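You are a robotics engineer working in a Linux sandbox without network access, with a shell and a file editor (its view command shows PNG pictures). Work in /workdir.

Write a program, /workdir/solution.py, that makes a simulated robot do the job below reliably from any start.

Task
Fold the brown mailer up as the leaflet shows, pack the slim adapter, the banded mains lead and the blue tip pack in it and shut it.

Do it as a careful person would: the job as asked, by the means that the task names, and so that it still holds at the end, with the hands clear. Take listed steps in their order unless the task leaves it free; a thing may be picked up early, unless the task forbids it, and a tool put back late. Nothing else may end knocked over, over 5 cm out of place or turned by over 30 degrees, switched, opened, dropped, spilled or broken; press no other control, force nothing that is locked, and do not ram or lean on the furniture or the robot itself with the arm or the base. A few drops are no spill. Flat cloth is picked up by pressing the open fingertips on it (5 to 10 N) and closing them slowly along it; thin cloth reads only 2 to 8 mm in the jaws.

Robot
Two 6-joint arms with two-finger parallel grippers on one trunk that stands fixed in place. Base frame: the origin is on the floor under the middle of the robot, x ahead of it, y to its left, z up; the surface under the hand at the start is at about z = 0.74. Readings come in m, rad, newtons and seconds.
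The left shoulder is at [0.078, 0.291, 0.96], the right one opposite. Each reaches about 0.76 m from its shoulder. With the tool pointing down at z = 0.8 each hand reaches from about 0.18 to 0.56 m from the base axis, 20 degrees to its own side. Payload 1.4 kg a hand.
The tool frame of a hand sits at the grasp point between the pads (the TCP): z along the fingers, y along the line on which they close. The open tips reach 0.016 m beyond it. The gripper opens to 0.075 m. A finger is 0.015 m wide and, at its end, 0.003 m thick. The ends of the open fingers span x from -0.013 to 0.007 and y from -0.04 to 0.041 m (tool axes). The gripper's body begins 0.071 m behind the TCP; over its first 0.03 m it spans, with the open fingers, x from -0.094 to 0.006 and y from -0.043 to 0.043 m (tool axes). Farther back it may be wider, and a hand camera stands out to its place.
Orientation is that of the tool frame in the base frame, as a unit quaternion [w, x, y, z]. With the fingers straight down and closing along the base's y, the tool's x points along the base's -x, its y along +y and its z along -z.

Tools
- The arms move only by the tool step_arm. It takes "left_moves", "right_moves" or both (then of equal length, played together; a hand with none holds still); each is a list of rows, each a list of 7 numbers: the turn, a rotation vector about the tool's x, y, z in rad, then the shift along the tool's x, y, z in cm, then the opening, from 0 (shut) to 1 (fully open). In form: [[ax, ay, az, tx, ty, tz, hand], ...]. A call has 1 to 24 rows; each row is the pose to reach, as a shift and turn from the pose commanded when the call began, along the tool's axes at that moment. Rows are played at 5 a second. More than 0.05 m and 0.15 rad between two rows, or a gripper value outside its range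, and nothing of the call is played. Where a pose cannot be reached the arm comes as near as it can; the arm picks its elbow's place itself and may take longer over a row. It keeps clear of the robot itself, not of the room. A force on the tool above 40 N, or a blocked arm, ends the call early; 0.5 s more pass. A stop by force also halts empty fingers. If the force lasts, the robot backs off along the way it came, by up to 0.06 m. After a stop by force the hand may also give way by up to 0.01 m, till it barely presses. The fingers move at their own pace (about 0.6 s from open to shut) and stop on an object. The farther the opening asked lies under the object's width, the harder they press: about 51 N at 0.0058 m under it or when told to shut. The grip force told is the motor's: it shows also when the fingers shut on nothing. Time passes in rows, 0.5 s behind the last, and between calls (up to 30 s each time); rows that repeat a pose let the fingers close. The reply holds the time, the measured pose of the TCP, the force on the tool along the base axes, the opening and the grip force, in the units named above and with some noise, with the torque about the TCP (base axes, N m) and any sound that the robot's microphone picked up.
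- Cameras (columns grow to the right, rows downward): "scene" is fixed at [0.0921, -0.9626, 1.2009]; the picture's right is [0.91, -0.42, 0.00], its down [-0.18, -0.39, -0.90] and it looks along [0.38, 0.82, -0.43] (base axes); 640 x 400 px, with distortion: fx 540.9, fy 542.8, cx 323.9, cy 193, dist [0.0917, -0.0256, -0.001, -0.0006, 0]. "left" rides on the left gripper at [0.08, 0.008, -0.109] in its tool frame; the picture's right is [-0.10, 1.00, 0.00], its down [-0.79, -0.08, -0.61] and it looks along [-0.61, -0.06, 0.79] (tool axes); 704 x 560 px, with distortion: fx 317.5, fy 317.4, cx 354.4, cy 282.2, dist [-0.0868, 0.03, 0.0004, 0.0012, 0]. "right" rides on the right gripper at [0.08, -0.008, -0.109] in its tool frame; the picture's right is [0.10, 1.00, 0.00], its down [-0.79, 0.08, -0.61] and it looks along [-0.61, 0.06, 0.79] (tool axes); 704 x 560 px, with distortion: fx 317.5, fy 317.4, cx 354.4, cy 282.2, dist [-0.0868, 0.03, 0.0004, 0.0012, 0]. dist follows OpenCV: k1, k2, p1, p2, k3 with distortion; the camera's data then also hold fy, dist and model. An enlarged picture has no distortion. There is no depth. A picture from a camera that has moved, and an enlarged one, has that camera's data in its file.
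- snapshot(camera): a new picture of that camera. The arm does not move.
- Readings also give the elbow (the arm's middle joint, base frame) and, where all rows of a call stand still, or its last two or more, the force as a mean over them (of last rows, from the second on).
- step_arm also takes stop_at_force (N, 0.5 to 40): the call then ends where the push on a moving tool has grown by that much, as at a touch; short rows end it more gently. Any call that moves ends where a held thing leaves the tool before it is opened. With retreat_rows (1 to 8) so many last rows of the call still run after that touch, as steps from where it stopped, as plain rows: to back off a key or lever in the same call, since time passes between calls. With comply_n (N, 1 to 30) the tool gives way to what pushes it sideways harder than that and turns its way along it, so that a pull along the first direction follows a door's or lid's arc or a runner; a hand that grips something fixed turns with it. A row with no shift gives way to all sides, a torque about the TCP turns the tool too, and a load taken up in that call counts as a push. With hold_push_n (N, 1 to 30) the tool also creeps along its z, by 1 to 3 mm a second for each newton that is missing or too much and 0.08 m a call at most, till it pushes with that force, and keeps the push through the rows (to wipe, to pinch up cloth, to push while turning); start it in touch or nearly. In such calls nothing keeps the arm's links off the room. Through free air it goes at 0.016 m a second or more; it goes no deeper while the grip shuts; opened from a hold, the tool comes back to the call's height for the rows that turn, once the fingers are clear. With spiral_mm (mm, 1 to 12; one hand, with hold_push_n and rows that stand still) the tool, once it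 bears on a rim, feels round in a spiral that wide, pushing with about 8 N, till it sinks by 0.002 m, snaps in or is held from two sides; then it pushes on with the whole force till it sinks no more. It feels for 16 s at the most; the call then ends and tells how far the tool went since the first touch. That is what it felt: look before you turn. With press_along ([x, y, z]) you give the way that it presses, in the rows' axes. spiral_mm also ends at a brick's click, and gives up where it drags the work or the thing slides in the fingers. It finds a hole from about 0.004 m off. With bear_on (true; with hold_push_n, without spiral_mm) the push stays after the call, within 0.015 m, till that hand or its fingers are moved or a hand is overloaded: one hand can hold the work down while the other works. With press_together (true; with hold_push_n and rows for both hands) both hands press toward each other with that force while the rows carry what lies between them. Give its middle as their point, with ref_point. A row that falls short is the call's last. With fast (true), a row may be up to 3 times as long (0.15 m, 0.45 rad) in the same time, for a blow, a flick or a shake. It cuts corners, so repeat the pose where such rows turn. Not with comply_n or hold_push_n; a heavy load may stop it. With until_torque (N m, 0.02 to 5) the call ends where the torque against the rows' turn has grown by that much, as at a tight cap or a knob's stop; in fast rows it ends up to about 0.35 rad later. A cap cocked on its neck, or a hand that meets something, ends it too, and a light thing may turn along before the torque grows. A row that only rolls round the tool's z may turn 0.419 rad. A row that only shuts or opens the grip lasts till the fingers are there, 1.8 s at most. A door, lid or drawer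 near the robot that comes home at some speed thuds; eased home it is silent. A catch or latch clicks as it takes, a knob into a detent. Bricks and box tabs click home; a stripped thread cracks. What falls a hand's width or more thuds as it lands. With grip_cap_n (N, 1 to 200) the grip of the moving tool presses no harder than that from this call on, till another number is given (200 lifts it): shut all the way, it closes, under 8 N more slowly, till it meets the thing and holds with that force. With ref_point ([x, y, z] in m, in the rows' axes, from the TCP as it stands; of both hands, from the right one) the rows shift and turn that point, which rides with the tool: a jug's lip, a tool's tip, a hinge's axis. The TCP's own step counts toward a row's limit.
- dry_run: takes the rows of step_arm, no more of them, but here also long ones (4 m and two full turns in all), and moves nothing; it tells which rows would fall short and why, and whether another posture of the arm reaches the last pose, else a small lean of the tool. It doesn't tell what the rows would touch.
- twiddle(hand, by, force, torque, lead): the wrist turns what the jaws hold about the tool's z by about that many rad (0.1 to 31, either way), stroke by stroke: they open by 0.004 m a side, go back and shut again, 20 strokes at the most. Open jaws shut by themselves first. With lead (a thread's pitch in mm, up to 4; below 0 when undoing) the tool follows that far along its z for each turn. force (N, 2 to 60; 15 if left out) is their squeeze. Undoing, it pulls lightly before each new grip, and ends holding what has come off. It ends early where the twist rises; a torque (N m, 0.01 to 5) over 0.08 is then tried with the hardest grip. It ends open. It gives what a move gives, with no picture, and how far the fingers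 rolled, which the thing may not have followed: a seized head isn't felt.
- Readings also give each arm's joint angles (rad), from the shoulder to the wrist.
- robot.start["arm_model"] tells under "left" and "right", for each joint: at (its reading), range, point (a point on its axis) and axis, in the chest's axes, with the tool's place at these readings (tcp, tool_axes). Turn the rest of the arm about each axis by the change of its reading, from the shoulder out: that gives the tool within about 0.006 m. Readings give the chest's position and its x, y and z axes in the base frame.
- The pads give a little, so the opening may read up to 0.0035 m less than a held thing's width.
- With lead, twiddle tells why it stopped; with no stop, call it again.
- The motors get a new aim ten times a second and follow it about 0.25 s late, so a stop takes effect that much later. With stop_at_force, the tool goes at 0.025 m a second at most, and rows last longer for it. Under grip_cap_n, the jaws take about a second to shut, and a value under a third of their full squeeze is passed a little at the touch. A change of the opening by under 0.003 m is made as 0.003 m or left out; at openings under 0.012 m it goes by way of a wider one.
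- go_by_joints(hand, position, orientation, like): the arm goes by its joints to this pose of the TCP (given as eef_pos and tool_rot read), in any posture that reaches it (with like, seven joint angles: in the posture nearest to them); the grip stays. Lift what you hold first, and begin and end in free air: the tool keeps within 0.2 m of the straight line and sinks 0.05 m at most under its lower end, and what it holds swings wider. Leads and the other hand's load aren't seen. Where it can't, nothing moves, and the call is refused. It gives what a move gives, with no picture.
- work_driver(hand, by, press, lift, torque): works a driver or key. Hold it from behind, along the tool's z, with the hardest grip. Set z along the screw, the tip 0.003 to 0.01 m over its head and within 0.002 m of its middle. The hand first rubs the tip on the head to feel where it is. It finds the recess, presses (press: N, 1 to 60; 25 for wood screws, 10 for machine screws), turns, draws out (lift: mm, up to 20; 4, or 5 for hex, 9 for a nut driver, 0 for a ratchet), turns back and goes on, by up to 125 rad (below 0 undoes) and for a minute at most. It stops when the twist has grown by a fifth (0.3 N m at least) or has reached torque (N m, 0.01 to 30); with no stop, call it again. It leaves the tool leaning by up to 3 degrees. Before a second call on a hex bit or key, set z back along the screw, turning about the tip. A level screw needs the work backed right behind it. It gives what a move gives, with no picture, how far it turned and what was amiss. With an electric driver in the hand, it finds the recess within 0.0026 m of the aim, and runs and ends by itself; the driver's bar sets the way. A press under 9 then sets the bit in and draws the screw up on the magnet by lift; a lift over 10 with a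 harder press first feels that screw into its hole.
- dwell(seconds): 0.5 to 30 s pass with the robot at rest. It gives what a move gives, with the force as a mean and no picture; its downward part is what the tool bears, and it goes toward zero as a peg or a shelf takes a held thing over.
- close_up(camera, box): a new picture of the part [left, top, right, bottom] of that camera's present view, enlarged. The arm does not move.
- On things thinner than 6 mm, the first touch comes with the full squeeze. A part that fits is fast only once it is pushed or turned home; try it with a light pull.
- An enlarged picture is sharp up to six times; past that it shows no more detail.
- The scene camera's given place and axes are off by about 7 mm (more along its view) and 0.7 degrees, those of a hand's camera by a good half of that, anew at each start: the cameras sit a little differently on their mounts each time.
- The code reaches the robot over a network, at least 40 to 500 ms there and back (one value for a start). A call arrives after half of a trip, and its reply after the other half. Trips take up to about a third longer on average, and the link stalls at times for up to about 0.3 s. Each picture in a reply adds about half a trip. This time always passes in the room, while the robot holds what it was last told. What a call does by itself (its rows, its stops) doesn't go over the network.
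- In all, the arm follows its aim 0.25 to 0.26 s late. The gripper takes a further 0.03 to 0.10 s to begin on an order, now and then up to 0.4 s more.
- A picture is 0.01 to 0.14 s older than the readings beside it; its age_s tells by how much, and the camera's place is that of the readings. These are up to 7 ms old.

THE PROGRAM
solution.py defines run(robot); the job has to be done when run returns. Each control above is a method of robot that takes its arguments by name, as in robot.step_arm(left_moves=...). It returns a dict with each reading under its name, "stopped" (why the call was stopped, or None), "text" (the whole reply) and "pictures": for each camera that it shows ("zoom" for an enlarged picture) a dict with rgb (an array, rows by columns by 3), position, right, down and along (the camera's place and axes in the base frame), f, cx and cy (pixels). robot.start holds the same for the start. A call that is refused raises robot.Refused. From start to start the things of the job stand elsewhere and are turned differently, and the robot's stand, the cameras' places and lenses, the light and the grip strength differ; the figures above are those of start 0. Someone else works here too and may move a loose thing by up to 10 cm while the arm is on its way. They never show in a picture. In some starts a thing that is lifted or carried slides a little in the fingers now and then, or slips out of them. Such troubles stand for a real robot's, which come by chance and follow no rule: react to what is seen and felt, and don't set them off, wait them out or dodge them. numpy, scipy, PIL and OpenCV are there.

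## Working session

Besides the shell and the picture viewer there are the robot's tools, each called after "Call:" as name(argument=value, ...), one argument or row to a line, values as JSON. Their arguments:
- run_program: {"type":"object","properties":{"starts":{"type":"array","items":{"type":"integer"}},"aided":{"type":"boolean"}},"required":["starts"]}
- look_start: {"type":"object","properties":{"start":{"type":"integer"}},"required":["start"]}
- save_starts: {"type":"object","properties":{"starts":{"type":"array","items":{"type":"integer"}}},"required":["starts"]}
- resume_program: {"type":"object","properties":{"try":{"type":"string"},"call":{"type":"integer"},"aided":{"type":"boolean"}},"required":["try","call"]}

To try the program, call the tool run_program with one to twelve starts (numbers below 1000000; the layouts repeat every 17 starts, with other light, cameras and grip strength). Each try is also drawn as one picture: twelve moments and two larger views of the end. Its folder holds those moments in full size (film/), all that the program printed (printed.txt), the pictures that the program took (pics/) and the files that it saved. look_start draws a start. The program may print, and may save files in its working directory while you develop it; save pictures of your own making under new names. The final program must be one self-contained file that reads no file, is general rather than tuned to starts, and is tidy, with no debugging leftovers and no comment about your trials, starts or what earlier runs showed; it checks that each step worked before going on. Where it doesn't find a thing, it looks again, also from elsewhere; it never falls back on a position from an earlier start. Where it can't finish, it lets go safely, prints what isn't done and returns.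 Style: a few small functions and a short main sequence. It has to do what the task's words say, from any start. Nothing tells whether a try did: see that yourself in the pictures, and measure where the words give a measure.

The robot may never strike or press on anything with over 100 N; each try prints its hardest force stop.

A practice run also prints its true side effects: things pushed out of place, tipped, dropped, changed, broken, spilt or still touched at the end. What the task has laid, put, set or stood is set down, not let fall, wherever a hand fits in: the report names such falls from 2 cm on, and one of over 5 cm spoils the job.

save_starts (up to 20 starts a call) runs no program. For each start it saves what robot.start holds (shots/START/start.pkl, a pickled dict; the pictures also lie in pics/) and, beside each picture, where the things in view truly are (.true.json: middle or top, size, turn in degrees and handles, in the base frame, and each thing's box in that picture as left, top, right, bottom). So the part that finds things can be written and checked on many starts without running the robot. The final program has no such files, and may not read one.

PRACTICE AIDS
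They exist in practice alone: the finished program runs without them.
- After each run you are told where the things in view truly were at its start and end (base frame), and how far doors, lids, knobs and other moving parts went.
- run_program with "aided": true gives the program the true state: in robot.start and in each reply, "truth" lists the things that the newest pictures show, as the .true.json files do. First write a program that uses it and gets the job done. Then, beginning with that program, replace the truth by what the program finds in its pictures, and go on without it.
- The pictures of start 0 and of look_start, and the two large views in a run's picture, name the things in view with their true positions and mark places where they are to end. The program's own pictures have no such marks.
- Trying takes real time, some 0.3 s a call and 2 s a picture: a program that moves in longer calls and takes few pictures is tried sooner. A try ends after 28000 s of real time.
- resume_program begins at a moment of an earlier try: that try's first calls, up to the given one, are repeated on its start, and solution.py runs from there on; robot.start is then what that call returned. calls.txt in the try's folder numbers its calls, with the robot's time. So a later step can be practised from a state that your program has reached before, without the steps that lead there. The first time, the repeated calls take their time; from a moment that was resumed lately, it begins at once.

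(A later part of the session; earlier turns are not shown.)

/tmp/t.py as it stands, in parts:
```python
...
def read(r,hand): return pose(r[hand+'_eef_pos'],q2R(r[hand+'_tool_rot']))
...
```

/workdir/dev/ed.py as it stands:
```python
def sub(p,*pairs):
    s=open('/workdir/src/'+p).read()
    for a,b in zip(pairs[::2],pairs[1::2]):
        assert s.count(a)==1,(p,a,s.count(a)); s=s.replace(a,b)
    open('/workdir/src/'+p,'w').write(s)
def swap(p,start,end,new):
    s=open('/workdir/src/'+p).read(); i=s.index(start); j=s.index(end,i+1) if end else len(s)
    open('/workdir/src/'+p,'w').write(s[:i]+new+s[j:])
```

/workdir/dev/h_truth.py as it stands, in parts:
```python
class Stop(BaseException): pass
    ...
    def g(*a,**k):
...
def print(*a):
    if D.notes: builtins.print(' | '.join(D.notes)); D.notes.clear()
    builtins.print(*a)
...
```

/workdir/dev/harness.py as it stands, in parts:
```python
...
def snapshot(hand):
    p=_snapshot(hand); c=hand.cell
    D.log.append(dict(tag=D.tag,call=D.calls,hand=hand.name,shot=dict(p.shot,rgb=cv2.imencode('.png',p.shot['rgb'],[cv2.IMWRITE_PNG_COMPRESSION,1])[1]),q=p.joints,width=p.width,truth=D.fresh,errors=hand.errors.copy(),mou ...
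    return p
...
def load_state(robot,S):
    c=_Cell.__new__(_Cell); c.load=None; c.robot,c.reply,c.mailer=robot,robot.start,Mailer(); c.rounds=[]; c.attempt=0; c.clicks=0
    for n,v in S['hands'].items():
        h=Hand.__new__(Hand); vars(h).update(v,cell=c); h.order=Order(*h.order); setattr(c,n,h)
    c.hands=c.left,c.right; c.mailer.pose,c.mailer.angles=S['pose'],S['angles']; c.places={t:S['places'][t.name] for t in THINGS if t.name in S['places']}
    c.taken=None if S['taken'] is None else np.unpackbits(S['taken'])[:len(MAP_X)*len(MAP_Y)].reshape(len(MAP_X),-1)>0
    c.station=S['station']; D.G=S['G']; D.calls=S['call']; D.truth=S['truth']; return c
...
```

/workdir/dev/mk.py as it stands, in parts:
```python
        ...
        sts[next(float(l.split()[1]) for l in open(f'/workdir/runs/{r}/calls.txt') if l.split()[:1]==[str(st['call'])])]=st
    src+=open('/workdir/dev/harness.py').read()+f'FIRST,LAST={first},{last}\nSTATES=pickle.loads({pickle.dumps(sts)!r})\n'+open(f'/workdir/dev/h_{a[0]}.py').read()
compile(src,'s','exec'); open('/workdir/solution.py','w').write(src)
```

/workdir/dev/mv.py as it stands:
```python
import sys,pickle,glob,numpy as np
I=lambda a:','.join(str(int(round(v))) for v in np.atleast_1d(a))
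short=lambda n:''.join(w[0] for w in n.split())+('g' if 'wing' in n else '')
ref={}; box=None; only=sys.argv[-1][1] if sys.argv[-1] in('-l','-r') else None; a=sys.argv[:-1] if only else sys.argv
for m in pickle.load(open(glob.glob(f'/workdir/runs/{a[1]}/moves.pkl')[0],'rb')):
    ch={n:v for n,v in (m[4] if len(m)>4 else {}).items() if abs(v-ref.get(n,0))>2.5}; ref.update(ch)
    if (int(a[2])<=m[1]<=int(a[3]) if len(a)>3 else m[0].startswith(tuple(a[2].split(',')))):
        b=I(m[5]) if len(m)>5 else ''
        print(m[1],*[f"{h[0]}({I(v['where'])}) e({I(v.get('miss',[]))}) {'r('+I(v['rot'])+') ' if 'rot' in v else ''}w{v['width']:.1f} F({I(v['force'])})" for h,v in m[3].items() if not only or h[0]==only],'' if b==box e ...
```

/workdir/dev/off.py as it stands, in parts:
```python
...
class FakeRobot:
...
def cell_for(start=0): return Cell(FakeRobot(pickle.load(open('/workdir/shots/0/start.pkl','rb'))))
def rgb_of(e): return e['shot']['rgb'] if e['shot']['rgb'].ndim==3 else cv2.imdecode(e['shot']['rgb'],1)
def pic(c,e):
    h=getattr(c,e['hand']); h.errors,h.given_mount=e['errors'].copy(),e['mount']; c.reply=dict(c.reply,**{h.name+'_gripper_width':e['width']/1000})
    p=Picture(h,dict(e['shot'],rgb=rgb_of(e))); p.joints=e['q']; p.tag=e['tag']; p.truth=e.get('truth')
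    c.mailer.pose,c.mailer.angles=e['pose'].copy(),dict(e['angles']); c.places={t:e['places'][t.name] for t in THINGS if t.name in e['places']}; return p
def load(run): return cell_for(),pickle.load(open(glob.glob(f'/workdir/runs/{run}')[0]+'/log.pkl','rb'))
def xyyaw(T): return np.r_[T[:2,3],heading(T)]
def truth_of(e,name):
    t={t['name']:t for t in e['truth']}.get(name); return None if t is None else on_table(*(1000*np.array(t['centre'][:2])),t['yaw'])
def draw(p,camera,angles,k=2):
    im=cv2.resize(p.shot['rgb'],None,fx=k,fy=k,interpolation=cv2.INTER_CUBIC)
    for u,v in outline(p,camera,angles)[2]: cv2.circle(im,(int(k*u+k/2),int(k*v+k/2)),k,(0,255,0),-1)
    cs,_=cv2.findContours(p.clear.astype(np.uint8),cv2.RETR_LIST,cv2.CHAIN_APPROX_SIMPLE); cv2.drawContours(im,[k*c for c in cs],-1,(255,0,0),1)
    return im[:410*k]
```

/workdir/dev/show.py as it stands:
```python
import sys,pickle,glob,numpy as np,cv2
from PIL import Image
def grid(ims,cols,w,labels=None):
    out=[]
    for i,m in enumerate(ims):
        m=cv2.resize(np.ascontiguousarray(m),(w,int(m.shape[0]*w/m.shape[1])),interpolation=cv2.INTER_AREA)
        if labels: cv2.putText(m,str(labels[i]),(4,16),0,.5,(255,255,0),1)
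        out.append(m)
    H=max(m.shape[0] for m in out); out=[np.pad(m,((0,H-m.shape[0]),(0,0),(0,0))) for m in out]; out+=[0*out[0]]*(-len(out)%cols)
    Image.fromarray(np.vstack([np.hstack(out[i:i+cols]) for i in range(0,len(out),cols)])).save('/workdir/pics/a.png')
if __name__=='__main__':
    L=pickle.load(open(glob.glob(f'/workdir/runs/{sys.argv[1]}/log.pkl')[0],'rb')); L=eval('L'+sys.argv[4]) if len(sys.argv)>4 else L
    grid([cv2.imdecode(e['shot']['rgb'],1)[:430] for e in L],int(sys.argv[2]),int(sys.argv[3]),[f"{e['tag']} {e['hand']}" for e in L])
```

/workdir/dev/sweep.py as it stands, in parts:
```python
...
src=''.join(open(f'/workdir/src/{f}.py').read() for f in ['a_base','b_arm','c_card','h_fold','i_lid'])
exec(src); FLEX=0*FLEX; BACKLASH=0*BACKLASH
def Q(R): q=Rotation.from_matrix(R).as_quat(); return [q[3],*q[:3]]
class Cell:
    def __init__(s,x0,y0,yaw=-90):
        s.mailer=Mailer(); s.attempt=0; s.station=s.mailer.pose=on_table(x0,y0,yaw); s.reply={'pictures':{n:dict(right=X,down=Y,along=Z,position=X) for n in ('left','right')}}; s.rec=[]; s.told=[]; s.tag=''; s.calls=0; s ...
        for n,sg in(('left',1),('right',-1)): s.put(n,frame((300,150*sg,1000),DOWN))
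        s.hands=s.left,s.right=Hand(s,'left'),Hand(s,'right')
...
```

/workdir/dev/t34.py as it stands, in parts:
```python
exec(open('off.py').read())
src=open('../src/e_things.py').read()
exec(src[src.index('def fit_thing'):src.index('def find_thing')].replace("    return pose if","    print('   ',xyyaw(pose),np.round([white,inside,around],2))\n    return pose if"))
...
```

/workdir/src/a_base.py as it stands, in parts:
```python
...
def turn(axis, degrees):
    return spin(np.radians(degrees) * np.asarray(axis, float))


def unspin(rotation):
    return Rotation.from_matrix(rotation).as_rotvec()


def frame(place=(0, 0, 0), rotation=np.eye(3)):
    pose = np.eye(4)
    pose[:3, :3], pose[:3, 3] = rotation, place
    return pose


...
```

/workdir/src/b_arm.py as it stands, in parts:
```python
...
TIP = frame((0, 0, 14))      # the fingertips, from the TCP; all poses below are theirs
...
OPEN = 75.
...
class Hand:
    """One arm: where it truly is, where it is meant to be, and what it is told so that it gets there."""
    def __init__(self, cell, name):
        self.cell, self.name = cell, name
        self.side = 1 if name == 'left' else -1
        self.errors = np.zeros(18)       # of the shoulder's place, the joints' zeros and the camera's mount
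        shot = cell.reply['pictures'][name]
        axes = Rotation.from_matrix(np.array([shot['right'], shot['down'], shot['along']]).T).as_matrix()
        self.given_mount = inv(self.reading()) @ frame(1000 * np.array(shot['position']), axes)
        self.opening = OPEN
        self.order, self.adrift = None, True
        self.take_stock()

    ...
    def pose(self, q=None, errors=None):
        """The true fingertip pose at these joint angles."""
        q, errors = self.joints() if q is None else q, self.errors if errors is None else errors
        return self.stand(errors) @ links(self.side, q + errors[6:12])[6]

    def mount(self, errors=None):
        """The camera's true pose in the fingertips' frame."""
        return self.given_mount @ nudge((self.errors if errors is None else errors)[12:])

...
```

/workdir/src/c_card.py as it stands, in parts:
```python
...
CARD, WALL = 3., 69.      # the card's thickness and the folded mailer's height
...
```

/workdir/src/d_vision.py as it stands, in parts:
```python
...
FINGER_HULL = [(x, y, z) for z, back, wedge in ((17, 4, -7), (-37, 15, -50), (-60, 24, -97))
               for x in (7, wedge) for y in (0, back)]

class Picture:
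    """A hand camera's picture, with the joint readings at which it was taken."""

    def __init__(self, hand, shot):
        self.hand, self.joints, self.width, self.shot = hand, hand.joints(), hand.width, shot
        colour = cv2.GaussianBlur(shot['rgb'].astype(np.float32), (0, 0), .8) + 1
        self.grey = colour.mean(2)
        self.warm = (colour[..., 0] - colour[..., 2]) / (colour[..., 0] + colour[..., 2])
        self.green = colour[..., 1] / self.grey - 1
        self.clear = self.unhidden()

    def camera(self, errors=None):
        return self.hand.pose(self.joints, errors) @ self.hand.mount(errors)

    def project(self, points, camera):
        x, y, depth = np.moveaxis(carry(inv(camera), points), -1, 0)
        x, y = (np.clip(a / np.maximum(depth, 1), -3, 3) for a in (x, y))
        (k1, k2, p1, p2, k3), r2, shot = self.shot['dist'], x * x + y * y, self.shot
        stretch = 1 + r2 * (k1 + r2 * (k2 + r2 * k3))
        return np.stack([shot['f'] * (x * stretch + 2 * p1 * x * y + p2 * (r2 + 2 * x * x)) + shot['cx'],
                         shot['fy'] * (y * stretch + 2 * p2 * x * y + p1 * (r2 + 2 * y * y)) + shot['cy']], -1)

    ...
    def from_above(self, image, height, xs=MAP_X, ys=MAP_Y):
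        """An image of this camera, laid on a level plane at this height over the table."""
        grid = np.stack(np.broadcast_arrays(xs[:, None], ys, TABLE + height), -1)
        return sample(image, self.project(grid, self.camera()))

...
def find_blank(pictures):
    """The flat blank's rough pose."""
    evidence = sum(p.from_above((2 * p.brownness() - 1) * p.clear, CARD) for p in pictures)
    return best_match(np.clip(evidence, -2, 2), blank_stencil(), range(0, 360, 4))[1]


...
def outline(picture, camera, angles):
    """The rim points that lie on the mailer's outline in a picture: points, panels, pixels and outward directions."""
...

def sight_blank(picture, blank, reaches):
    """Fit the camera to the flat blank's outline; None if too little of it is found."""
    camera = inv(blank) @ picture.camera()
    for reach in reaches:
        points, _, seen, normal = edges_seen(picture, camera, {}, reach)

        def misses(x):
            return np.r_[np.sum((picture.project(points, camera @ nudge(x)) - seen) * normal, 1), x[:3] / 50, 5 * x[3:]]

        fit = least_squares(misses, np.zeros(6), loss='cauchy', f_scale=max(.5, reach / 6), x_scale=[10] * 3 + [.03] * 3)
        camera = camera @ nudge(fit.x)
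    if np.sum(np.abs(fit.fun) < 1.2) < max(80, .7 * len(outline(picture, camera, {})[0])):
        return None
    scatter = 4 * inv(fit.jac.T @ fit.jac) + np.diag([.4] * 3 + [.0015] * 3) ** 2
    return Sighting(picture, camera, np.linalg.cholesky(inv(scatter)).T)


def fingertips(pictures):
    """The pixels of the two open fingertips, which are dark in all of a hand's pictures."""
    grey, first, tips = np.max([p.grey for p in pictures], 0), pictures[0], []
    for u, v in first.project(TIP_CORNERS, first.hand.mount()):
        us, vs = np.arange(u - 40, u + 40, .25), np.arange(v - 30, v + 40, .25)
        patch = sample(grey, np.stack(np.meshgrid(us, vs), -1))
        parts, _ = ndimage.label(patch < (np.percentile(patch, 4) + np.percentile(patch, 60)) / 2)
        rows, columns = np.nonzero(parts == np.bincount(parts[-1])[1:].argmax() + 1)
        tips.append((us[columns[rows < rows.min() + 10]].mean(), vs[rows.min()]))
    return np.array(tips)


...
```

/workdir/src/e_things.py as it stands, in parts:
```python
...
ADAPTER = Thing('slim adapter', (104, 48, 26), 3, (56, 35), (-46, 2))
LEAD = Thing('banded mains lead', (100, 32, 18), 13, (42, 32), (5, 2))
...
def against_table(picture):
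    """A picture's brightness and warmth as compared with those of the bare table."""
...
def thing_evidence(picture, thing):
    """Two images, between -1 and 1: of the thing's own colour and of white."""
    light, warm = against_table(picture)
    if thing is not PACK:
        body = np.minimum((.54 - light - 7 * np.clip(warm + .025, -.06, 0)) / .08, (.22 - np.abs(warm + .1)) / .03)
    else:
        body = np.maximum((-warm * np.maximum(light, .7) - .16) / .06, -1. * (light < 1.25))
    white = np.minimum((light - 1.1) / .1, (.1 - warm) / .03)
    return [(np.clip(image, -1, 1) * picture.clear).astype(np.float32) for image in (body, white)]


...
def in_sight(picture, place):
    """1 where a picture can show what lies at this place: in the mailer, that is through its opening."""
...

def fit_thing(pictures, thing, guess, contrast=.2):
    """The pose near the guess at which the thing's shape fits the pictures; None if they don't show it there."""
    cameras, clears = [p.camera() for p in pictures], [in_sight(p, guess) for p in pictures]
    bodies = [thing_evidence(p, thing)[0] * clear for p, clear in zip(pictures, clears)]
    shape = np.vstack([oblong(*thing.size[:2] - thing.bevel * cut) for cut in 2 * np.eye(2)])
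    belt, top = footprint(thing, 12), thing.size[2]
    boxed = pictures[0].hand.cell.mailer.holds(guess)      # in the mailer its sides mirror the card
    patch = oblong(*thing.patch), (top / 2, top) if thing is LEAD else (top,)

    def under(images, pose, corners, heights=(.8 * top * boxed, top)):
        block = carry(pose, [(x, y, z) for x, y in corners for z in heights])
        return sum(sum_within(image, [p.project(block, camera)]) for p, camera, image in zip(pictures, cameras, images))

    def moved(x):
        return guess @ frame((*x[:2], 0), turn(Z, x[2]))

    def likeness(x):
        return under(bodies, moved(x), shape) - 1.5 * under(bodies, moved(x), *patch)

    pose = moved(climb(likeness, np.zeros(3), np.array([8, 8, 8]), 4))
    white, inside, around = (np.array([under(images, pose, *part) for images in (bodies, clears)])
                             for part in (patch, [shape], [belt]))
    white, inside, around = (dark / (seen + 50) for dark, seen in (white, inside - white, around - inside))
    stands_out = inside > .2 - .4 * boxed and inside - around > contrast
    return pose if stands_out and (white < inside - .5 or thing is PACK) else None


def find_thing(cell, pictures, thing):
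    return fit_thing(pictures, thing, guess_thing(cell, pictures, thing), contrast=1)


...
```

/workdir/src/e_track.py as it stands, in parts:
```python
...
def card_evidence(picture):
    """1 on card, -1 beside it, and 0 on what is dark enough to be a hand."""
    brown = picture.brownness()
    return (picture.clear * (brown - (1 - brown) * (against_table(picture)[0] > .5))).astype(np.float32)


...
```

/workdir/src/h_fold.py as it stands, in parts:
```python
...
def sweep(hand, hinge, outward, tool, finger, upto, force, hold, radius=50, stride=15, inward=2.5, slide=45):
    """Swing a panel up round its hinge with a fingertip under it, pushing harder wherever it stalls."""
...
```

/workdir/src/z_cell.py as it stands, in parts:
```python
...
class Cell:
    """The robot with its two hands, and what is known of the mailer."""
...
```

View /workdir/pics/a.png

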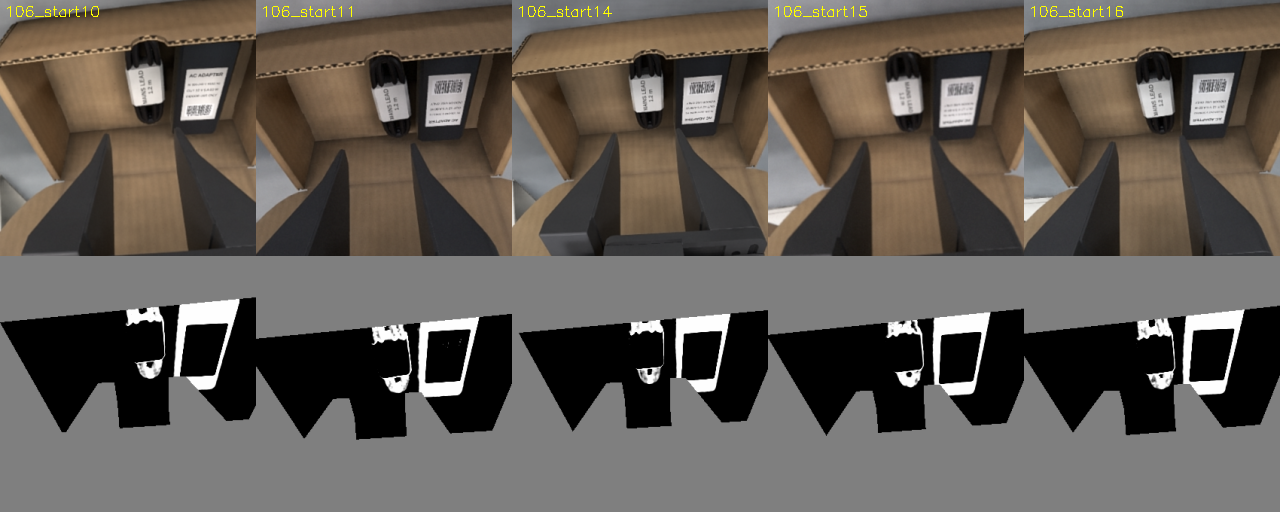

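```bash
cd /workdir/dev; cat > t45.py <<'E'
exec(open('off.py').read())
c,L=load(sys.argv[1]); P=[pic(c,e) for e in L[:8]]
b=find_blank(P); print('guess',xyyaw(b))
ims=[];lab=[]
src=open('../src/d_vision.py').read()
exec(src[src.index('def sight_blank'):src.index('def fingertips')].replace("    if np.sum(np.abs","    D.append((camera,np.sum(np.abs(fit.fun) < 1.2),len(outline(picture, camera, {})[0])))\n    if np.sum(np.abs"))
for p in P:
    D=[]; s=sight_blank(p,b,(40, 25, 15, 8, 4, 3)); d=inv(inv(b)@p.camera())@D[0][0]
    print(p.hand.name,s is not None,D[0][1:],d[:3,3].round(),np.degrees(unspin(d[:3,:3])).round(1))
    ims.append(draw(p,D[0][0],{},1)); lab.append(p.hand.name)
grid(ims,4,352,lab)
E
python3 t45.py 114_start26
```

```text
guess [ 328.  -80. -104.]
left True (206, 219) [ -4. -21. -15.] [-2.9  1.1 -0.8]
right False (103, 238) [  8. -21. -15.] [-2.7 -1.8  0.8]
left True (183, 191) [ -3. -22. -16.] [-2.3  2.3 -0.6]
right False (63, 189) [ -3. -28. -15.] [-2.8 -1.7  1.5]
left True (144, 149) [ -2. -13. -15.] [-2.1  1.6 -0.9]
right False (45, 194) [ -5. -17. -24.] [-3.1 -1.3  1.3]
left True (261, 275) [-22.   3.  -5.] [-0.   2.3  0.9]
right False (118, 300) [24. -3. -9.] [-0.8 -2.  -0.2]
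```

View /workdir/pics/a.png

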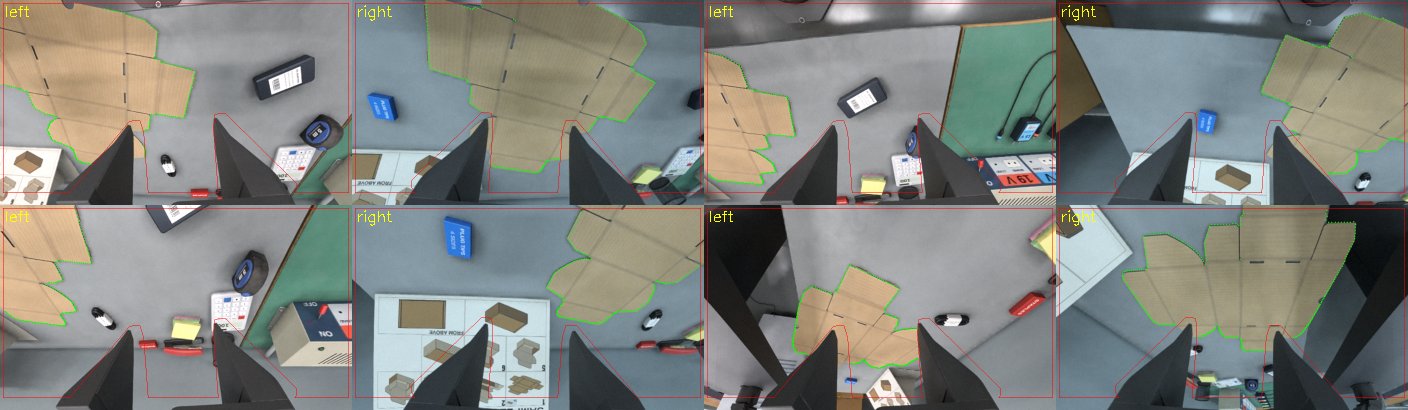

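Call:
save_starts(
  starts=[26,100,101,102,103,104,105,106,107,108,109,110,111,112,113,114,115,116,117,118],
)

```text
shots/26: start.pkl, pics/000_scene.true.json, pics/000_right.true.json, pics/000_left.true.json
shots/100: start.pkl, pics/000_scene.true.json, pics/000_right.true.json, pics/000_left.true.json
shots/101: start.pkl, pics/000_scene.true.json, pics/000_right.true.json, pics/000_left.true.json
shots/102: start.pkl, pics/000_scene.true.json, pics/000_right.true.json, pics/000_left.true.json
shots/103: start.pkl, pics/000_scene.true.json, pics/000_right.true.json, pics/000_left.true.json
shots/104: start.pkl, pics/000_scene.true.json, pics/000_right.true.json, pics/000_left.true.json
shots/105: start.pkl, pics/000_scene.true.json, pics/000_right.true.json, pics/000_left.true.json
shots/106: start.pkl, pics/000_scene.true.json, pics/000_right.true.json, pics/000_left.true.json
shots/107: start.pkl, pics/000_scene.true.json, pics/000_right.true.json, pics/000_left.true.json
shots/108: start.pkl, pics/000_scene.true.json, pics/000_right.true.json, pics/000_left.true.json
shots/109: start.pkl, pics/000_scene.true.json, pics/000_right.true.json, pics/000_left.true.json
shots/110: start.pkl, pics/000_scene.true.json, pics/000_right.true.json, pics/000_left.true.json
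shots/111: start.pkl, pics/000_scene.true.json, pics/000_right.true.json, pics/000_left.true.json
shots/112: start.pkl, pics/000_scene.true.json, pics/000_right.true.json, pics/000_left.true.json
shots/113: start.pkl, pics/000_scene.true.json, pics/000_right.true.json, pics/000_left.true.json
shots/114: start.pkl, pics/000_scene.true.json, pics/000_right.true.json, pics/000_left.true.json
shots/115: start.pkl, pics/000_scene.true.json, pics/000_right.true.json, pics/000_left.true.json
shots/116: start.pkl, pics/000_scene.true.json, pics/000_right.true.json, pics/000_left.true.json
shots/117: start.pkl, pics/000_scene.true.json, pics/000_right.true.json, pics/000_left.true.json
shots/118: start.pkl, pics/000_scene.true.json, pics/000_right.true.json, pics/000_left.true.json
```

```bash
cd /workdir/dev; cat > t46.py <<'E'
exec(open('off.py').read())
def chroma(px): m=np.median(px,0)+1; return np.r_[np.log(m[0]/m[2])/2,np.log(m[1]/np.sqrt(m[0]*m[2])),m.mean()]
def fingers(p):
    m=np.zeros(p.grey.shape,np.uint8)
    for sign in 1,-1:
        hull=p.project((np.array(FINGER_HULL)+p.width/2*Y)*(1,sign,1)-TIP[:3,3],p.hand.mount()); cv2.fillConvexPoly(m,cv2.convexHull(hull.astype(np.int32)),1)
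    return cv2.erode(m,np.ones((31,31),np.uint8))>0
for run in sys.argv[1:]:
    c,L=load(run)
    for h in 'left','right':
        F=[];T=[];C=[]
        for e in [e for e in L if e['hand']==h][::3]:
            p=pic(c,e); rgb=cv2.GaussianBlur(p.shot['rgb'].astype(np.float32),(0,0),2); f=chroma(rgb[fingers(p)]); F.append(f)
            top=np.dstack([p.from_above(rgb[...,i],0,np.arange(260,600,8.),np.arange(-500,560,8.)) for i in range(3)]); cl=p.from_above(p.clear,0,np.arange(260,600,8.),np.arange(-500,560,8.))>.9
            w=np.log((top[...,0]+1)/(top[...,2]+1))/2-f[0]; t=cl&(abs(w)<.08)&(top.mean(2)>70); k=cl&(w>.13)
            if t.sum()>100: T.append(chroma(top[t]))
            if k.sum()>100: C.append(chroma(top[k]))
        print(run,h[0],*(f"{n} {np.median(a,0)[0]:+.2f}±{np.std(a,0)[0]:.3f} {np.median(a,0)[1]:+.2f}±{np.std(a,0)[1]:.3f} {np.median(a,0)[2]:.0f}±{np.std(a,0)[2]:.0f} |" for n,a in (('F',F),('T',T),('C',C)) if a))
E
python3 t46.py 114_start26 114_start27 114_start32 114_start19 114_start20 114_start25 106_start10 106_start15
```

```text
114_start26 l F +0.00±0.002 -0.01±0.007 57±6 | T -0.01±0.001 -0.00±0.000 165±3 | C +0.20±0.001 +0.03±0.001 171±3 |
114_start26 r F -0.09±0.010 +0.04±0.003 51±5 | T -0.11±0.001 +0.04±0.001 141±2 | C +0.11±0.001 +0.07±0.001 146±3 |
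114_start27 l F -0.00±0.009 -0.03±0.007 63±5 | T -0.02±0.003 -0.02±0.001 160±10 | C +0.20±0.014 +0.02±0.005 158±27 |
114_start27 r F -0.01±0.009 -0.04±0.004 61±7 | T -0.02±0.001 -0.02±0.001 164±8 | C +0.20±0.013 +0.02±0.006 165±25 |
114_start32 l F +0.04±0.017 -0.01±0.008 51±5 | T +0.04±0.002 +0.00±0.001 145±10 | C +0.26±0.007 +0.05±0.005 145±21 |
114_start32 r F +0.02±0.007 +0.01±0.006 55±6 | T +0.01±0.001 +0.02±0.001 143±8 | C +0.24±0.014 +0.07±0.004 138±16 |
114_start19 l F +0.02±0.009 -0.04±0.007 53±5 | T -0.00±0.001 -0.03±0.001 151±9 | C +0.21±0.021 +0.01±0.002 148±23 |
114_start19 r F +0.00±0.003 -0.05±0.002 58±4 | T -0.01±0.002 -0.03±0.002 159±11 | C +0.21±0.019 +0.01±0.007 149±27 |
114_start20 l F -0.02±0.012 -0.01±0.004 53±4 | T -0.03±0.003 +0.00±0.001 165±10 | C +0.18±0.021 +0.04±0.005 151±31 |
114_start20 r F -0.03±0.006 +0.01±0.003 64±4 | T -0.04±0.008 +0.02±0.008 186±15 | C +0.17±0.022 +0.05±0.003 181±30 |
114_start25 l F -0.01±0.014 -0.02±0.008 49±6 | T -0.02±0.002 -0.01±0.001 139±9 | C +0.20±0.015 +0.03±0.004 138±19 |
114_start25 r F +0.01±0.005 -0.02±0.005 63±6 | T -0.00±0.001 +0.00±0.001 158±7 | C +0.21±0.016 +0.04±0.004 158±22 |
106_start10 l F -0.00±0.012 -0.01±0.009 51±4 | T -0.01±0.002 +0.00±0.001 155±12 | C +0.21±0.018 +0.04±0.006 149±41 |
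106_start10 r F -0.01±0.009 -0.01±0.004 45±4 | T -0.01±0.002 +0.00±0.001 134±6 | C +0.22±0.012 +0.04±0.008 128±23 |
106_start15 l F -0.00±0.014 -0.02±0.007 51±5 | T -0.02±0.002 -0.01±0.001 171±11 | C +0.20±0.020 +0.03±0.004 153±40 |
106_start15 r F +0.00±0.006 -0.01±0.004 52±4 | T -0.02±0.001 -0.00±0.001 157±9 | C +0.20±0.022 +0.03±0.004 145±33 |
```

```bash
cd /workdir/dev; cat > t47.py <<'E'
exec(open('off.py').read())
exec(open('t46.py').read().split('for run in')[0].split('\n',1)[1])
import os
out=[]
for s in sorted(map(int,os.listdir('../shots'))):
    st=pickle.load(open(f'../shots/{s}/start.pkl','rb')); c=Cell(FakeRobot(st))
    for h in c.hands:
        p=Picture(h,st['pictures'][h.name]); rgb=cv2.GaussianBlur(p.shot['rgb'].astype(np.float32),(0,0),2); f=chroma(rgb[fingers(p)])
        low=rgb[int(.85*len(rgb)):].reshape(-1,3); g=chroma(low)
        w=np.log((rgb[...,0]+1)/(rgb[...,2]+1))/2-f[0]; t=(p.clear>0)&(abs(w)<.06)&(rgb.mean(2)>90); T=chroma(rgb[t])
        out.append([s,*T,*(f-T)[:2],*(g-T)[:2],t.sum()/1000])
out=np.array(out); print('cols: start Tw Tg Tb | finger-T | low-T | n'); print(out.min(0).round(3)); print(out.mean(0).round(3)); print(out.max(0).round(3)); print(out.std(0).round(3))
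print(np.sort(out[:,1]).round(2)); print(np.sort(out[:,2]).round(2))
E
python3 t47.py
```

```text
cols: start Tw Tg Tb | finger-T | low-T | n
[  0.    -0.14  -0.03 117.84  -0.01  -0.03  -0.04  -0.02  80.3 ]
[ 60.35  -0.02  -0.01 152.58   0.02  -0.01  -0.02   0.01 123.37]
[118.     0.05   0.04 187.48   0.05   0.     0.03   0.05 159.78]
[50.33  0.04  0.01 12.49  0.01  0.01  0.01  0.01 16.33]
[-0.14 -0.11 -0.11 -0.1  -0.07 -0.07 -0.07 -0.06 -0.06 -0.05 -0.05 -0.05 -0.04 -0.04 -0.04 -0.04 -0.04 -0.04 -0.03 -0.03 -0.03 -0.03 -0.03 -0.03 -0.03 -0.03 -0.03 -0.03 -0.03 -0.03 -0.03 -0.02 -0.02
 -0.02 -0.02 -0.02 -0.02 -0.02 -0.02 -0.02 -0.02 -0.01 -0.01 -0.01 -0.01 -0.01 -0.01 -0.01 -0.01 -0.01 -0.01 -0.   -0.   -0.   -0.   -0.    0.    0.    0.01  0.01  0.01  0.01  0.01  0.02  0.02  0.02
  0.02  0.02  0.03  0.03  0.04  0.04  0.04  0.05]
[-0.03 -0.03 -0.02 -0.02 -0.02 -0.02 -0.02 -0.02 -0.02 -0.02 -0.02 -0.02 -0.02 -0.02 -0.02 -0.02 -0.02 -0.02 -0.02 -0.01 -0.01 -0.01 -0.01 -0.01 -0.01 -0.01 -0.01 -0.01 -0.01 -0.01 -0.01 -0.01 -0.01
 -0.01 -0.01 -0.01 -0.01 -0.01 -0.   -0.   -0.   -0.   -0.   -0.   -0.   -0.   -0.   -0.   -0.   -0.   -0.    0.    0.    0.    0.    0.    0.    0.    0.    0.01  0.01  0.01  0.01  0.01  0.01  0.01
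  0.01  0.01  0.01  0.01  0.02  0.02  0.02  0.04]
```

```bash
cd /workdir; python3 - <<'E'
exec(open('dev/ed.py').read())
sub('d_vision.py','''class Picture:''','''def white_balance(rgb):
    """The gains that give the table its usual grey; the gripper's body, at the picture's foot, is nearly as grey."""
    colour = cv2.GaussianBlur(rgb.astype(np.float32), (0, 0), 2).reshape(-1, 3) + 1
    shade = colour / colour.mean(1)[:, None]
    table = (norm(shade - np.median(shade[-len(shade) // 7:], 0), axis=1) < .12) & (colour.mean(1) > 90)
    return np.float32((151, 153, 155)) / np.median(colour[table], 0)


class Picture:''','''(0, 0), .8) + 1''','''(0, 0), .8) * hand.gains + 1''')
sub('b_arm.py','''        self.opening = OPEN
''','''        self.gains = white_balance(shot['rgb'])
        self.opening = OPEN
''')
s=open('dev/harness.py').read().replace("h=Hand.__new__(Hand); ","h=Hand.__new__(Hand); h.gains=np.ones(3,np.float32); ").replace("errors=hand.errors.copy(),","errors=hand.errors.copy(),gains=hand.gains,"); open('dev/harness.py','w').write(s)
s=open('dev/off.py').read().replace("h.errors,h.given_mount=e['errors'].copy(),e['mount'];","h.errors,h.given_mount,h.gains=e['errors'].copy(),e['mount'],e['gains'];")
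s=s.replace("def load(run): return cell_for(),pickle.load(open(glob.glob(f'/workdir/runs/{run}')[0]+'/log.pkl','rb'))","""def load(run):
    L=pickle.load(open(glob.glob(f'/workdir/runs/{run}')[0]+'/log.pkl','rb')); g={}
    for e in L:
        if 'gains' not in e:
            if e['hand'] not in g: g[e['hand']]=white_balance(rgb_of(e))
            e['gains']=g[e['hand']]
    return cell_for(),L""")
open('dev/off.py','w').write(s)
s=open('dev/sweep.py').read().replace("exec(src);","exec(src); white_balance=lambda a:1;").replace("dict(right=X,","dict(rgb=0,right=X,"); open('dev/sweep.py','w').write(s)
E
cd dev; python3 t45.py 114_start26 | cut -c1-30; python3 - <<'E'
exec(open('off.py').read())
import os
G=np.array([white_balance(pickle.load(open(f'../shots/{s}/start.pkl','rb'))['pictures'][h]['rgb']) for s in os.listdir('../shots') for h in('left','right')]); print(G.min(0),G.max(0),G.dtype)
E
cat > t44.py <<'E'
exec(open('off.py').read())
src=open('../src/e_things.py').read()
exec(src[src.index('def fit_thing'):src.index('def find_thing')].replace("    stands_out =","    print('    fit',xyyaw(inv(guess)@pose).round(),np.round([white,inside,around],2))\n    stands_out ="))
ims=[];lab=[]
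c,L=load('114_start32')
for e in [e for e in L if e['call']>=442 and e['hand']=='left'][:5]:
    p=pic(c,e); berth=c.mailer.pose@frame((*LEAD.berth,CARD),turn(Z,90))
    print(e['call'],e['hand']); fit_thing([p],LEAD,berth)
    im=p.shot['rgb'][:400,100:600]; b=thing_evidence(p,LEAD)[0]*in_sight(p,berth)
    ims+=[im,np.dstack([(127+127*b).astype(np.uint8)]*3)[:400,100:600]]; lab+=[e['call'],'']
grid(ims[0::2]+ims[1::2],5,280,lab[0::2]+lab[1::2])
E
python3 t44.py
```

```text
guess [ 328.  -80. -104.]
left True (207, 218) [ -4. -21
right True (225, 240) [  3. -2
left True (183, 192) [ -3. -22
right True (181, 190) [ -2. -2
left True (144, 148) [ -2. -13
right True (195, 194) [ -1. -1
left True (261, 275) [-22.   3
right True (279, 300) [27. -6.
[0.89 0.87 0.82] [1.33 1.31 1.33] float32
442 left
    fit [-8.  0.  6.] [-0.79 -0.34 -0.81]
445 left
    fit [ 3. -4. -8.] [-0.92 -0.23 -0.66]
449 left
    fit [ 2.  0. -4.] [-0.94 -0.08 -0.82]
452 left
    fit [ 4. 44. -4.] [-0.94  0.57 -0.23]
455 left
    fit [ 4. 44. -4.] [-0.94  0.58 -0.23]
```

View /workdir/pics/a.png

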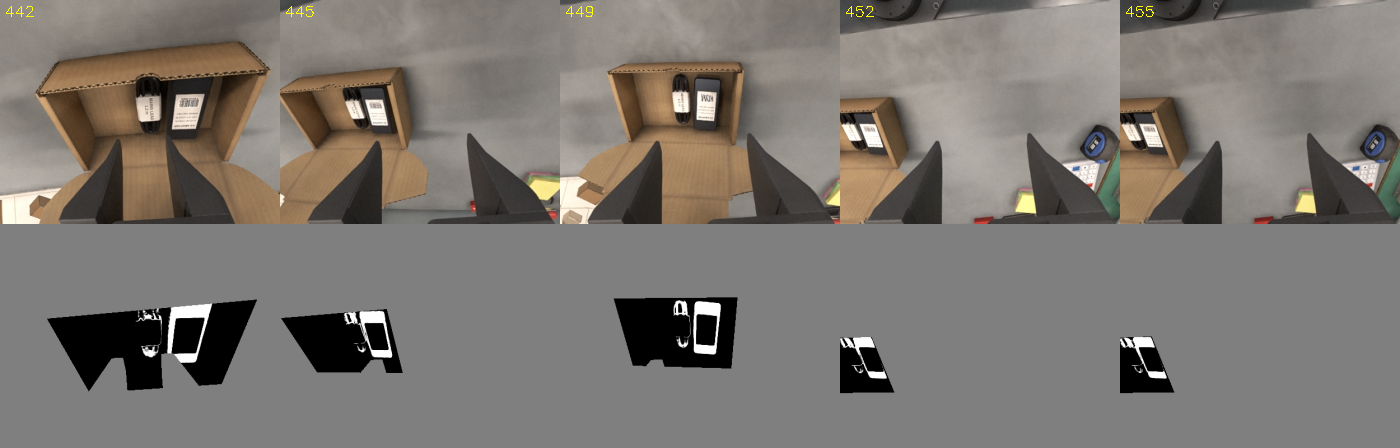

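```bash
cd /workdir/dev; cat > t44.py <<'E'
exec(open('off.py').read())
import re
src=open('../src/e_things.py').read()
exec(src[src.index('def fit_thing'):src.index('def find_thing')].replace("    stands_out =","    OUT.append(np.r_[xyyaw(inv(guess)@pose),white,inside,around])\n    stands_out ="))
base=thing_evidence; data=[]
for run in sorted(glob.glob('../runs/106_*')+glob.glob('../runs/114_*')):
    run=run.split('/')[-1]; txt=open(f'../runs/{run}/printed.txt').read(); c,L=load(run)
    for th in LEAD,ADAPTER:
        for call in map(int,re.findall(r'set %s (\d+)'%th.name.split()[-1],txt)):
            if call>300: data+=[(run,th,c,e) for e in L if e['call']==call]
ims=[]
for dark in 0,.22,.28,.34:
    def thing_evidence(p,t):
        b,w=base(p,t); light=against_table(p)[0]
        return np.maximum(b,np.clip((dark-light)/.04,-1,1)*p.clear).astype(np.float32) if dark else b,w
    for th in LEAD,ADAPTER:
        OUT=[]; err=[]
        for run,t,c,e in data:
            if t is th:
                p=pic(c,e); berth=c.mailer.pose@frame((*t.berth,CARD),turn(Z,90)); fit_thing([p],t,berth); tr=xyyaw(inv(berth)@e['G']@truth_of(e,t.name)); tr[2]=(tr[2]+90)%180-90; err.append(OUT[-1][:3]-tr)
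                if run=='114_start32' and t is LEAD or run=='106_start11' and t is LEAD: ims.append(np.dstack([(127+127*thing_evidence(p,t)[0]*in_sight(p,berth)).astype(np.uint8)]*3)[60:330,150:560])
        O=np.array(OUT); print(dark,th.name,len(O),'err',np.abs(err).max(0).round(),'inside',O[:,4].min().round(2),O[:,4].max().round(2),'contrast',(O[:,4]-O[:,5]).min().round(2),'white',(O[:,4]-O[:,3]).min().round(2))
grid(ims[0::2]+ims[1::2],4,300,['']*8)
E
python3 t44.py
```

```text
0 banded mains lead 10 err [8. 8. 7.] inside -0.34 0.3 contrast 0.47 white 0.45
0 slim adapter 10 err [3. 2. 1.] inside 0.48 0.61 contrast 1.47 white 1.44
0.22 banded mains lead 10 err [7. 3. 7.] inside 0.43 0.67 contrast 0.83 white 1.2
0.22 slim adapter 10 err [3. 1. 2.] inside 0.7 0.81 contrast 1.04 white 1.64
0.28 banded mains lead 10 err [7. 4. 7.] inside 0.51 0.79 contrast 0.88 white 1.25
0.28 slim adapter 10 err [3. 2. 1.] inside 0.74 0.85 contrast 0.99 white 1.65
0.34 banded mains lead 10 err [7. 4. 3.] inside 0.61 0.93 contrast 0.9 white 1.31
0.34 slim adapter 10 err [4. 2. 1.] inside 0.78 0.9 contrast 0.96 white 1.73
```

View /workdir/pics/a.png

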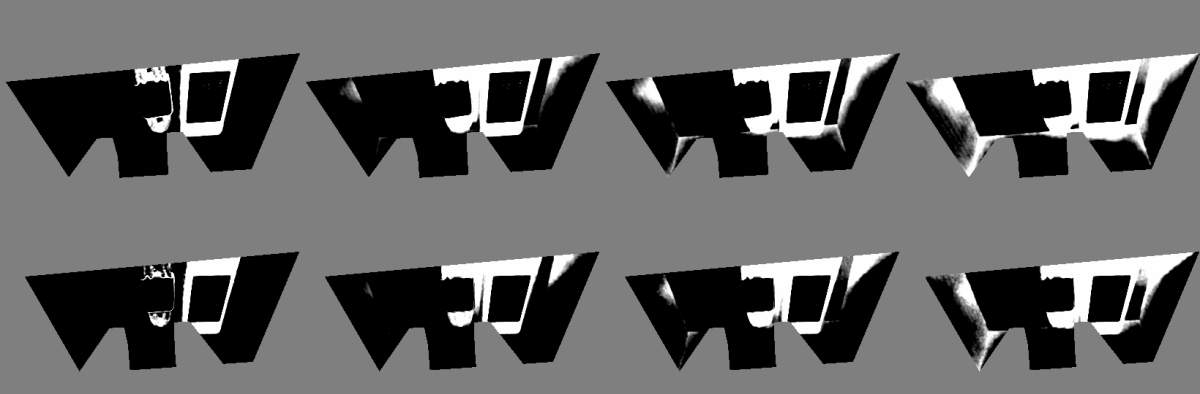

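```bash
cd /workdir; python3 - <<'E'
exec(open('dev/ed.py').read())
sub('e_things.py','''(.22 - np.abs(warm + .1)) / .03)
''','''(.22 - np.abs(warm + .1)) / .03)
        body = np.maximum(body, (.2 - light) / .04)
''')
E
cd dev; cat > t48.py <<'E'
exec(open('off.py').read())
ims=[];lab=[]
for a in sys.argv[1:]:
    run,tag,k=a.split(':'); c,L=load(run); E=[e for e in L if e['tag'].startswith(tag)][2*int(k):2*int(k)+2]
    for e in E:
        p=pic(c,e); T,A=e['true']; cam=inv(T)@p.camera(); ims.append(draw(p,cam,A,1)); lab.append(a)
        ims.append(np.dstack([(127+127*card_evidence(p)).astype(np.uint8)]*3)[:410]); lab.append('')
grid(ims,4,352,lab)
E
python3 t48.py 114_start27:19.:0 114_start19:19.:0 114_start19:21.:0
```

```text
(no output)
```

View /workdir/pics/a.png

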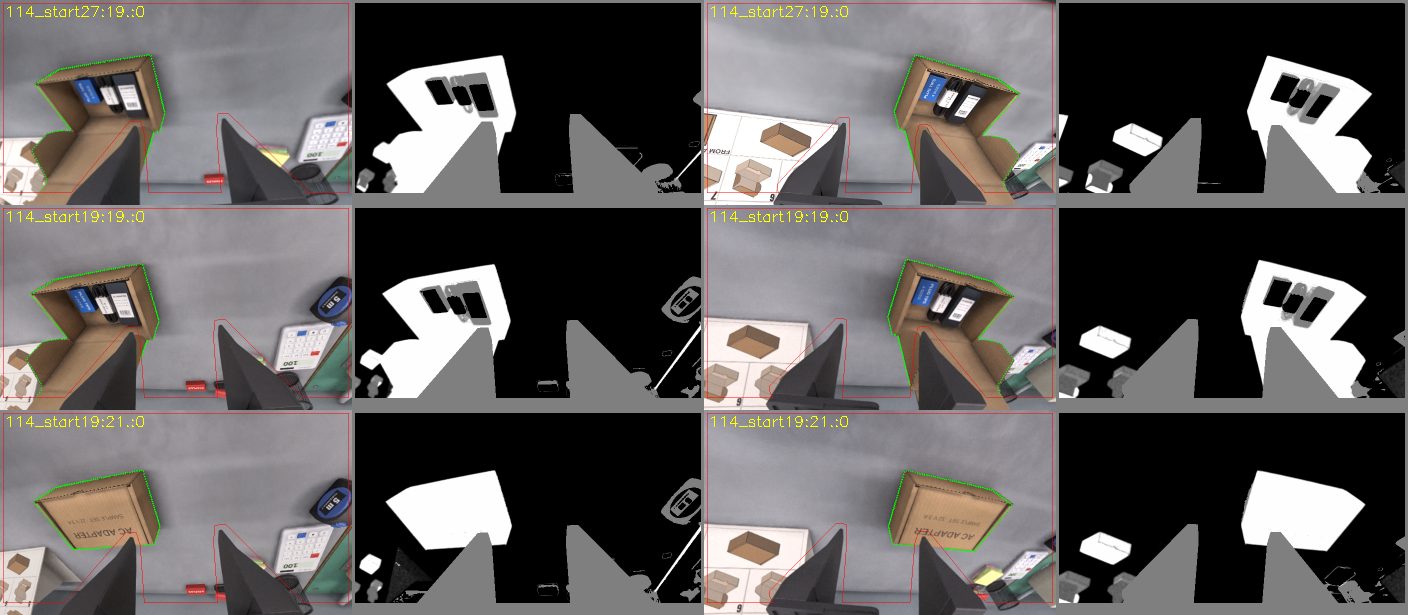

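```bash
cd /workdir/dev; python3 - <<'E'
import pickle,glob,numpy as np
W={}
for f in sorted(glob.glob('../runs/106_*/moves.pkl')+glob.glob('../runs/114_*/moves.pkl')):
    for m in pickle.load(open(f,'rb')):
        for h,v in m[3].items():
            if 'how' in v and v['how'].get('squeeze') and v['how'].get('hold',1)>=3: W.setdefault((m[0].split('.')[1].split(':')[0],v['how']['squeeze'],v['how']['hold']),[]).append(v['width'])
for k,v in W.items(): print(k,len(v),np.percentile(v,[0,10,50,90,100]).round(1))
E
python3 t48.py 111_start4:23.:0 111_start4:22.:3 111_start4:22.:0; python3 mv.py 114_start32 158 165 -r | cut -c1-110;  python3 mv.py 114_start27 6. -r | cut -c1-110; python3 mv.py 114_start27 11. -r | cut -c1-110 | head -14
```

```text
('square', 30, 6) 33 [31.5 31.8 39.3 47.9 48.1]
('fold_front_ear', 15, 3) 20 [12.  15.  20.6 21.2 22.4]
('fold_side', 200, 4) 20 [2.  2.  2.  2.1 2.1]
('fold_side', 25, 4) 20 [2.5 2.7 3.  3.1 3.2]
('fold_side', 200, 3) 10 [8.5 8.5 8.6 8.7 8.8]
('pack', 30, 6) 29 [31.5 31.5 39.3 47.9 48.1]
('bend_wings', 200, 3) 18 [2.  2.  2.1 2.1 2.1]
('crease_wings', 25, 4) 36 [6.5 6.7 7.1 7.5 7.7]
('bend_tuck', 200, 3) 8 [2.  2.  2.1 2.1 2.1]
158 r(63,-105,18) e(3,-4,-3) r(0,-1,-1) w75.0 F(1,0,2) [0,-1,0]
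159 r(60,-102,4) e(0,-2,6) r(0,0,0) w75.0 F(0,0,9) 
160 r(61,-104,2) e(1,-3,4) r(-1,0,0) w74.7 F(2,0,23) 
161 r(61,-100,5) e() w64.5 F(-1,0,3) [0,-2,0]
162 r(60,-101,6) e(-1,-1,1) r(0,0,0) w53.0 F(-1,0,2) [-1,3,0]
163 r(60,-101,6) e(-1,-1,1) r(0,0,0) w72.7 F(-1,-1,1) [-1,4,0]
164 r(63,-99,128) e(-3,2,-1) r(0,1,0) w72.7 F(1,2,-2) 
165 r(189,-45,200) e(1,0,0) r(0,0,0) w72.7 F(4,3,0) 
191 r(64,-106,19) e(5,-5,-1) r(-1,-1,0) w74.8 F(1,0,1) [1,-1,0]
192 r(60,-103,5) e(0,-2,7) r(0,0,0) w74.6 F(1,0,9) 
193 r(61,-103,3) e(1,-2,5) r(-1,0,0) w74.5 F(-2,-1,24) 
194 r(61,-100,6) e(1,-6,4) r(-1,0,0) w68.3 F(-7,-2,23) [1,-2,0] f6
195 r(61,-92,21) e(1,-2,4) r(0,0,0) w63.9 F(-7,-3,21)  f36
196 r(61,-97,27) e(1,-8,10) r(-3,0,-1) w74.6 F(-6,-5,3)  f11
197 r(61,-102,70) e(2,-6,0) r(-2,-1,1) w75.0 F(4,4,0) [1,-1,0]
198 r(187,-41,200) e(1,2,0) r(0,0,0) w75.0 F(0,0,-3) 
294 r(170,86,58) e(2,-2,-2) r(-1,0,0) w0.0 F(0,0,2) [0,-1,0]
295 
296 
297 
298 r(174,85,14) e(2,-3,-1) r(-1,0,0) w0.0 F(0,0,1) 
299 r(170,89,6) e(-1,1,12) r(0,2,1) w0.0 F(-8,-5,11) [1,-1,0]
300 r(158,86,6) e(7,-2,-2) r(-1,0,-1) w0.0 F(-6,-8,8) 
301 r(152,91,35) e(-2,3,7) r(1,0,0) w0.0 F(0,-1,-3)  rbe36
302 r(124,93,59) e(-8,5,11) r(2,2,1) w0.0 F(0,-2,-3)  rbe70
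303 r(89,88,71) e(-12,0,10) r(1,2,1) w0.0 F(-2,-1,-1)  rbe44
304 r(59,84,60) e(-7,-4,2) r(0,1,1) w0.0 F(-3,-3,1) 
305 r(44,80,33) e(1,-8,-6) r(-1,0,1) w0.0 F(-3,-3,2) 
306 r(63,84,8) e(3,-5,-5) r(-1,-1,0) w0.0 F(0,0,4) 
307 r(125,91,103) e(0,3,3) r(0,0,0) w0.0 F(-1,0,-3) 
```

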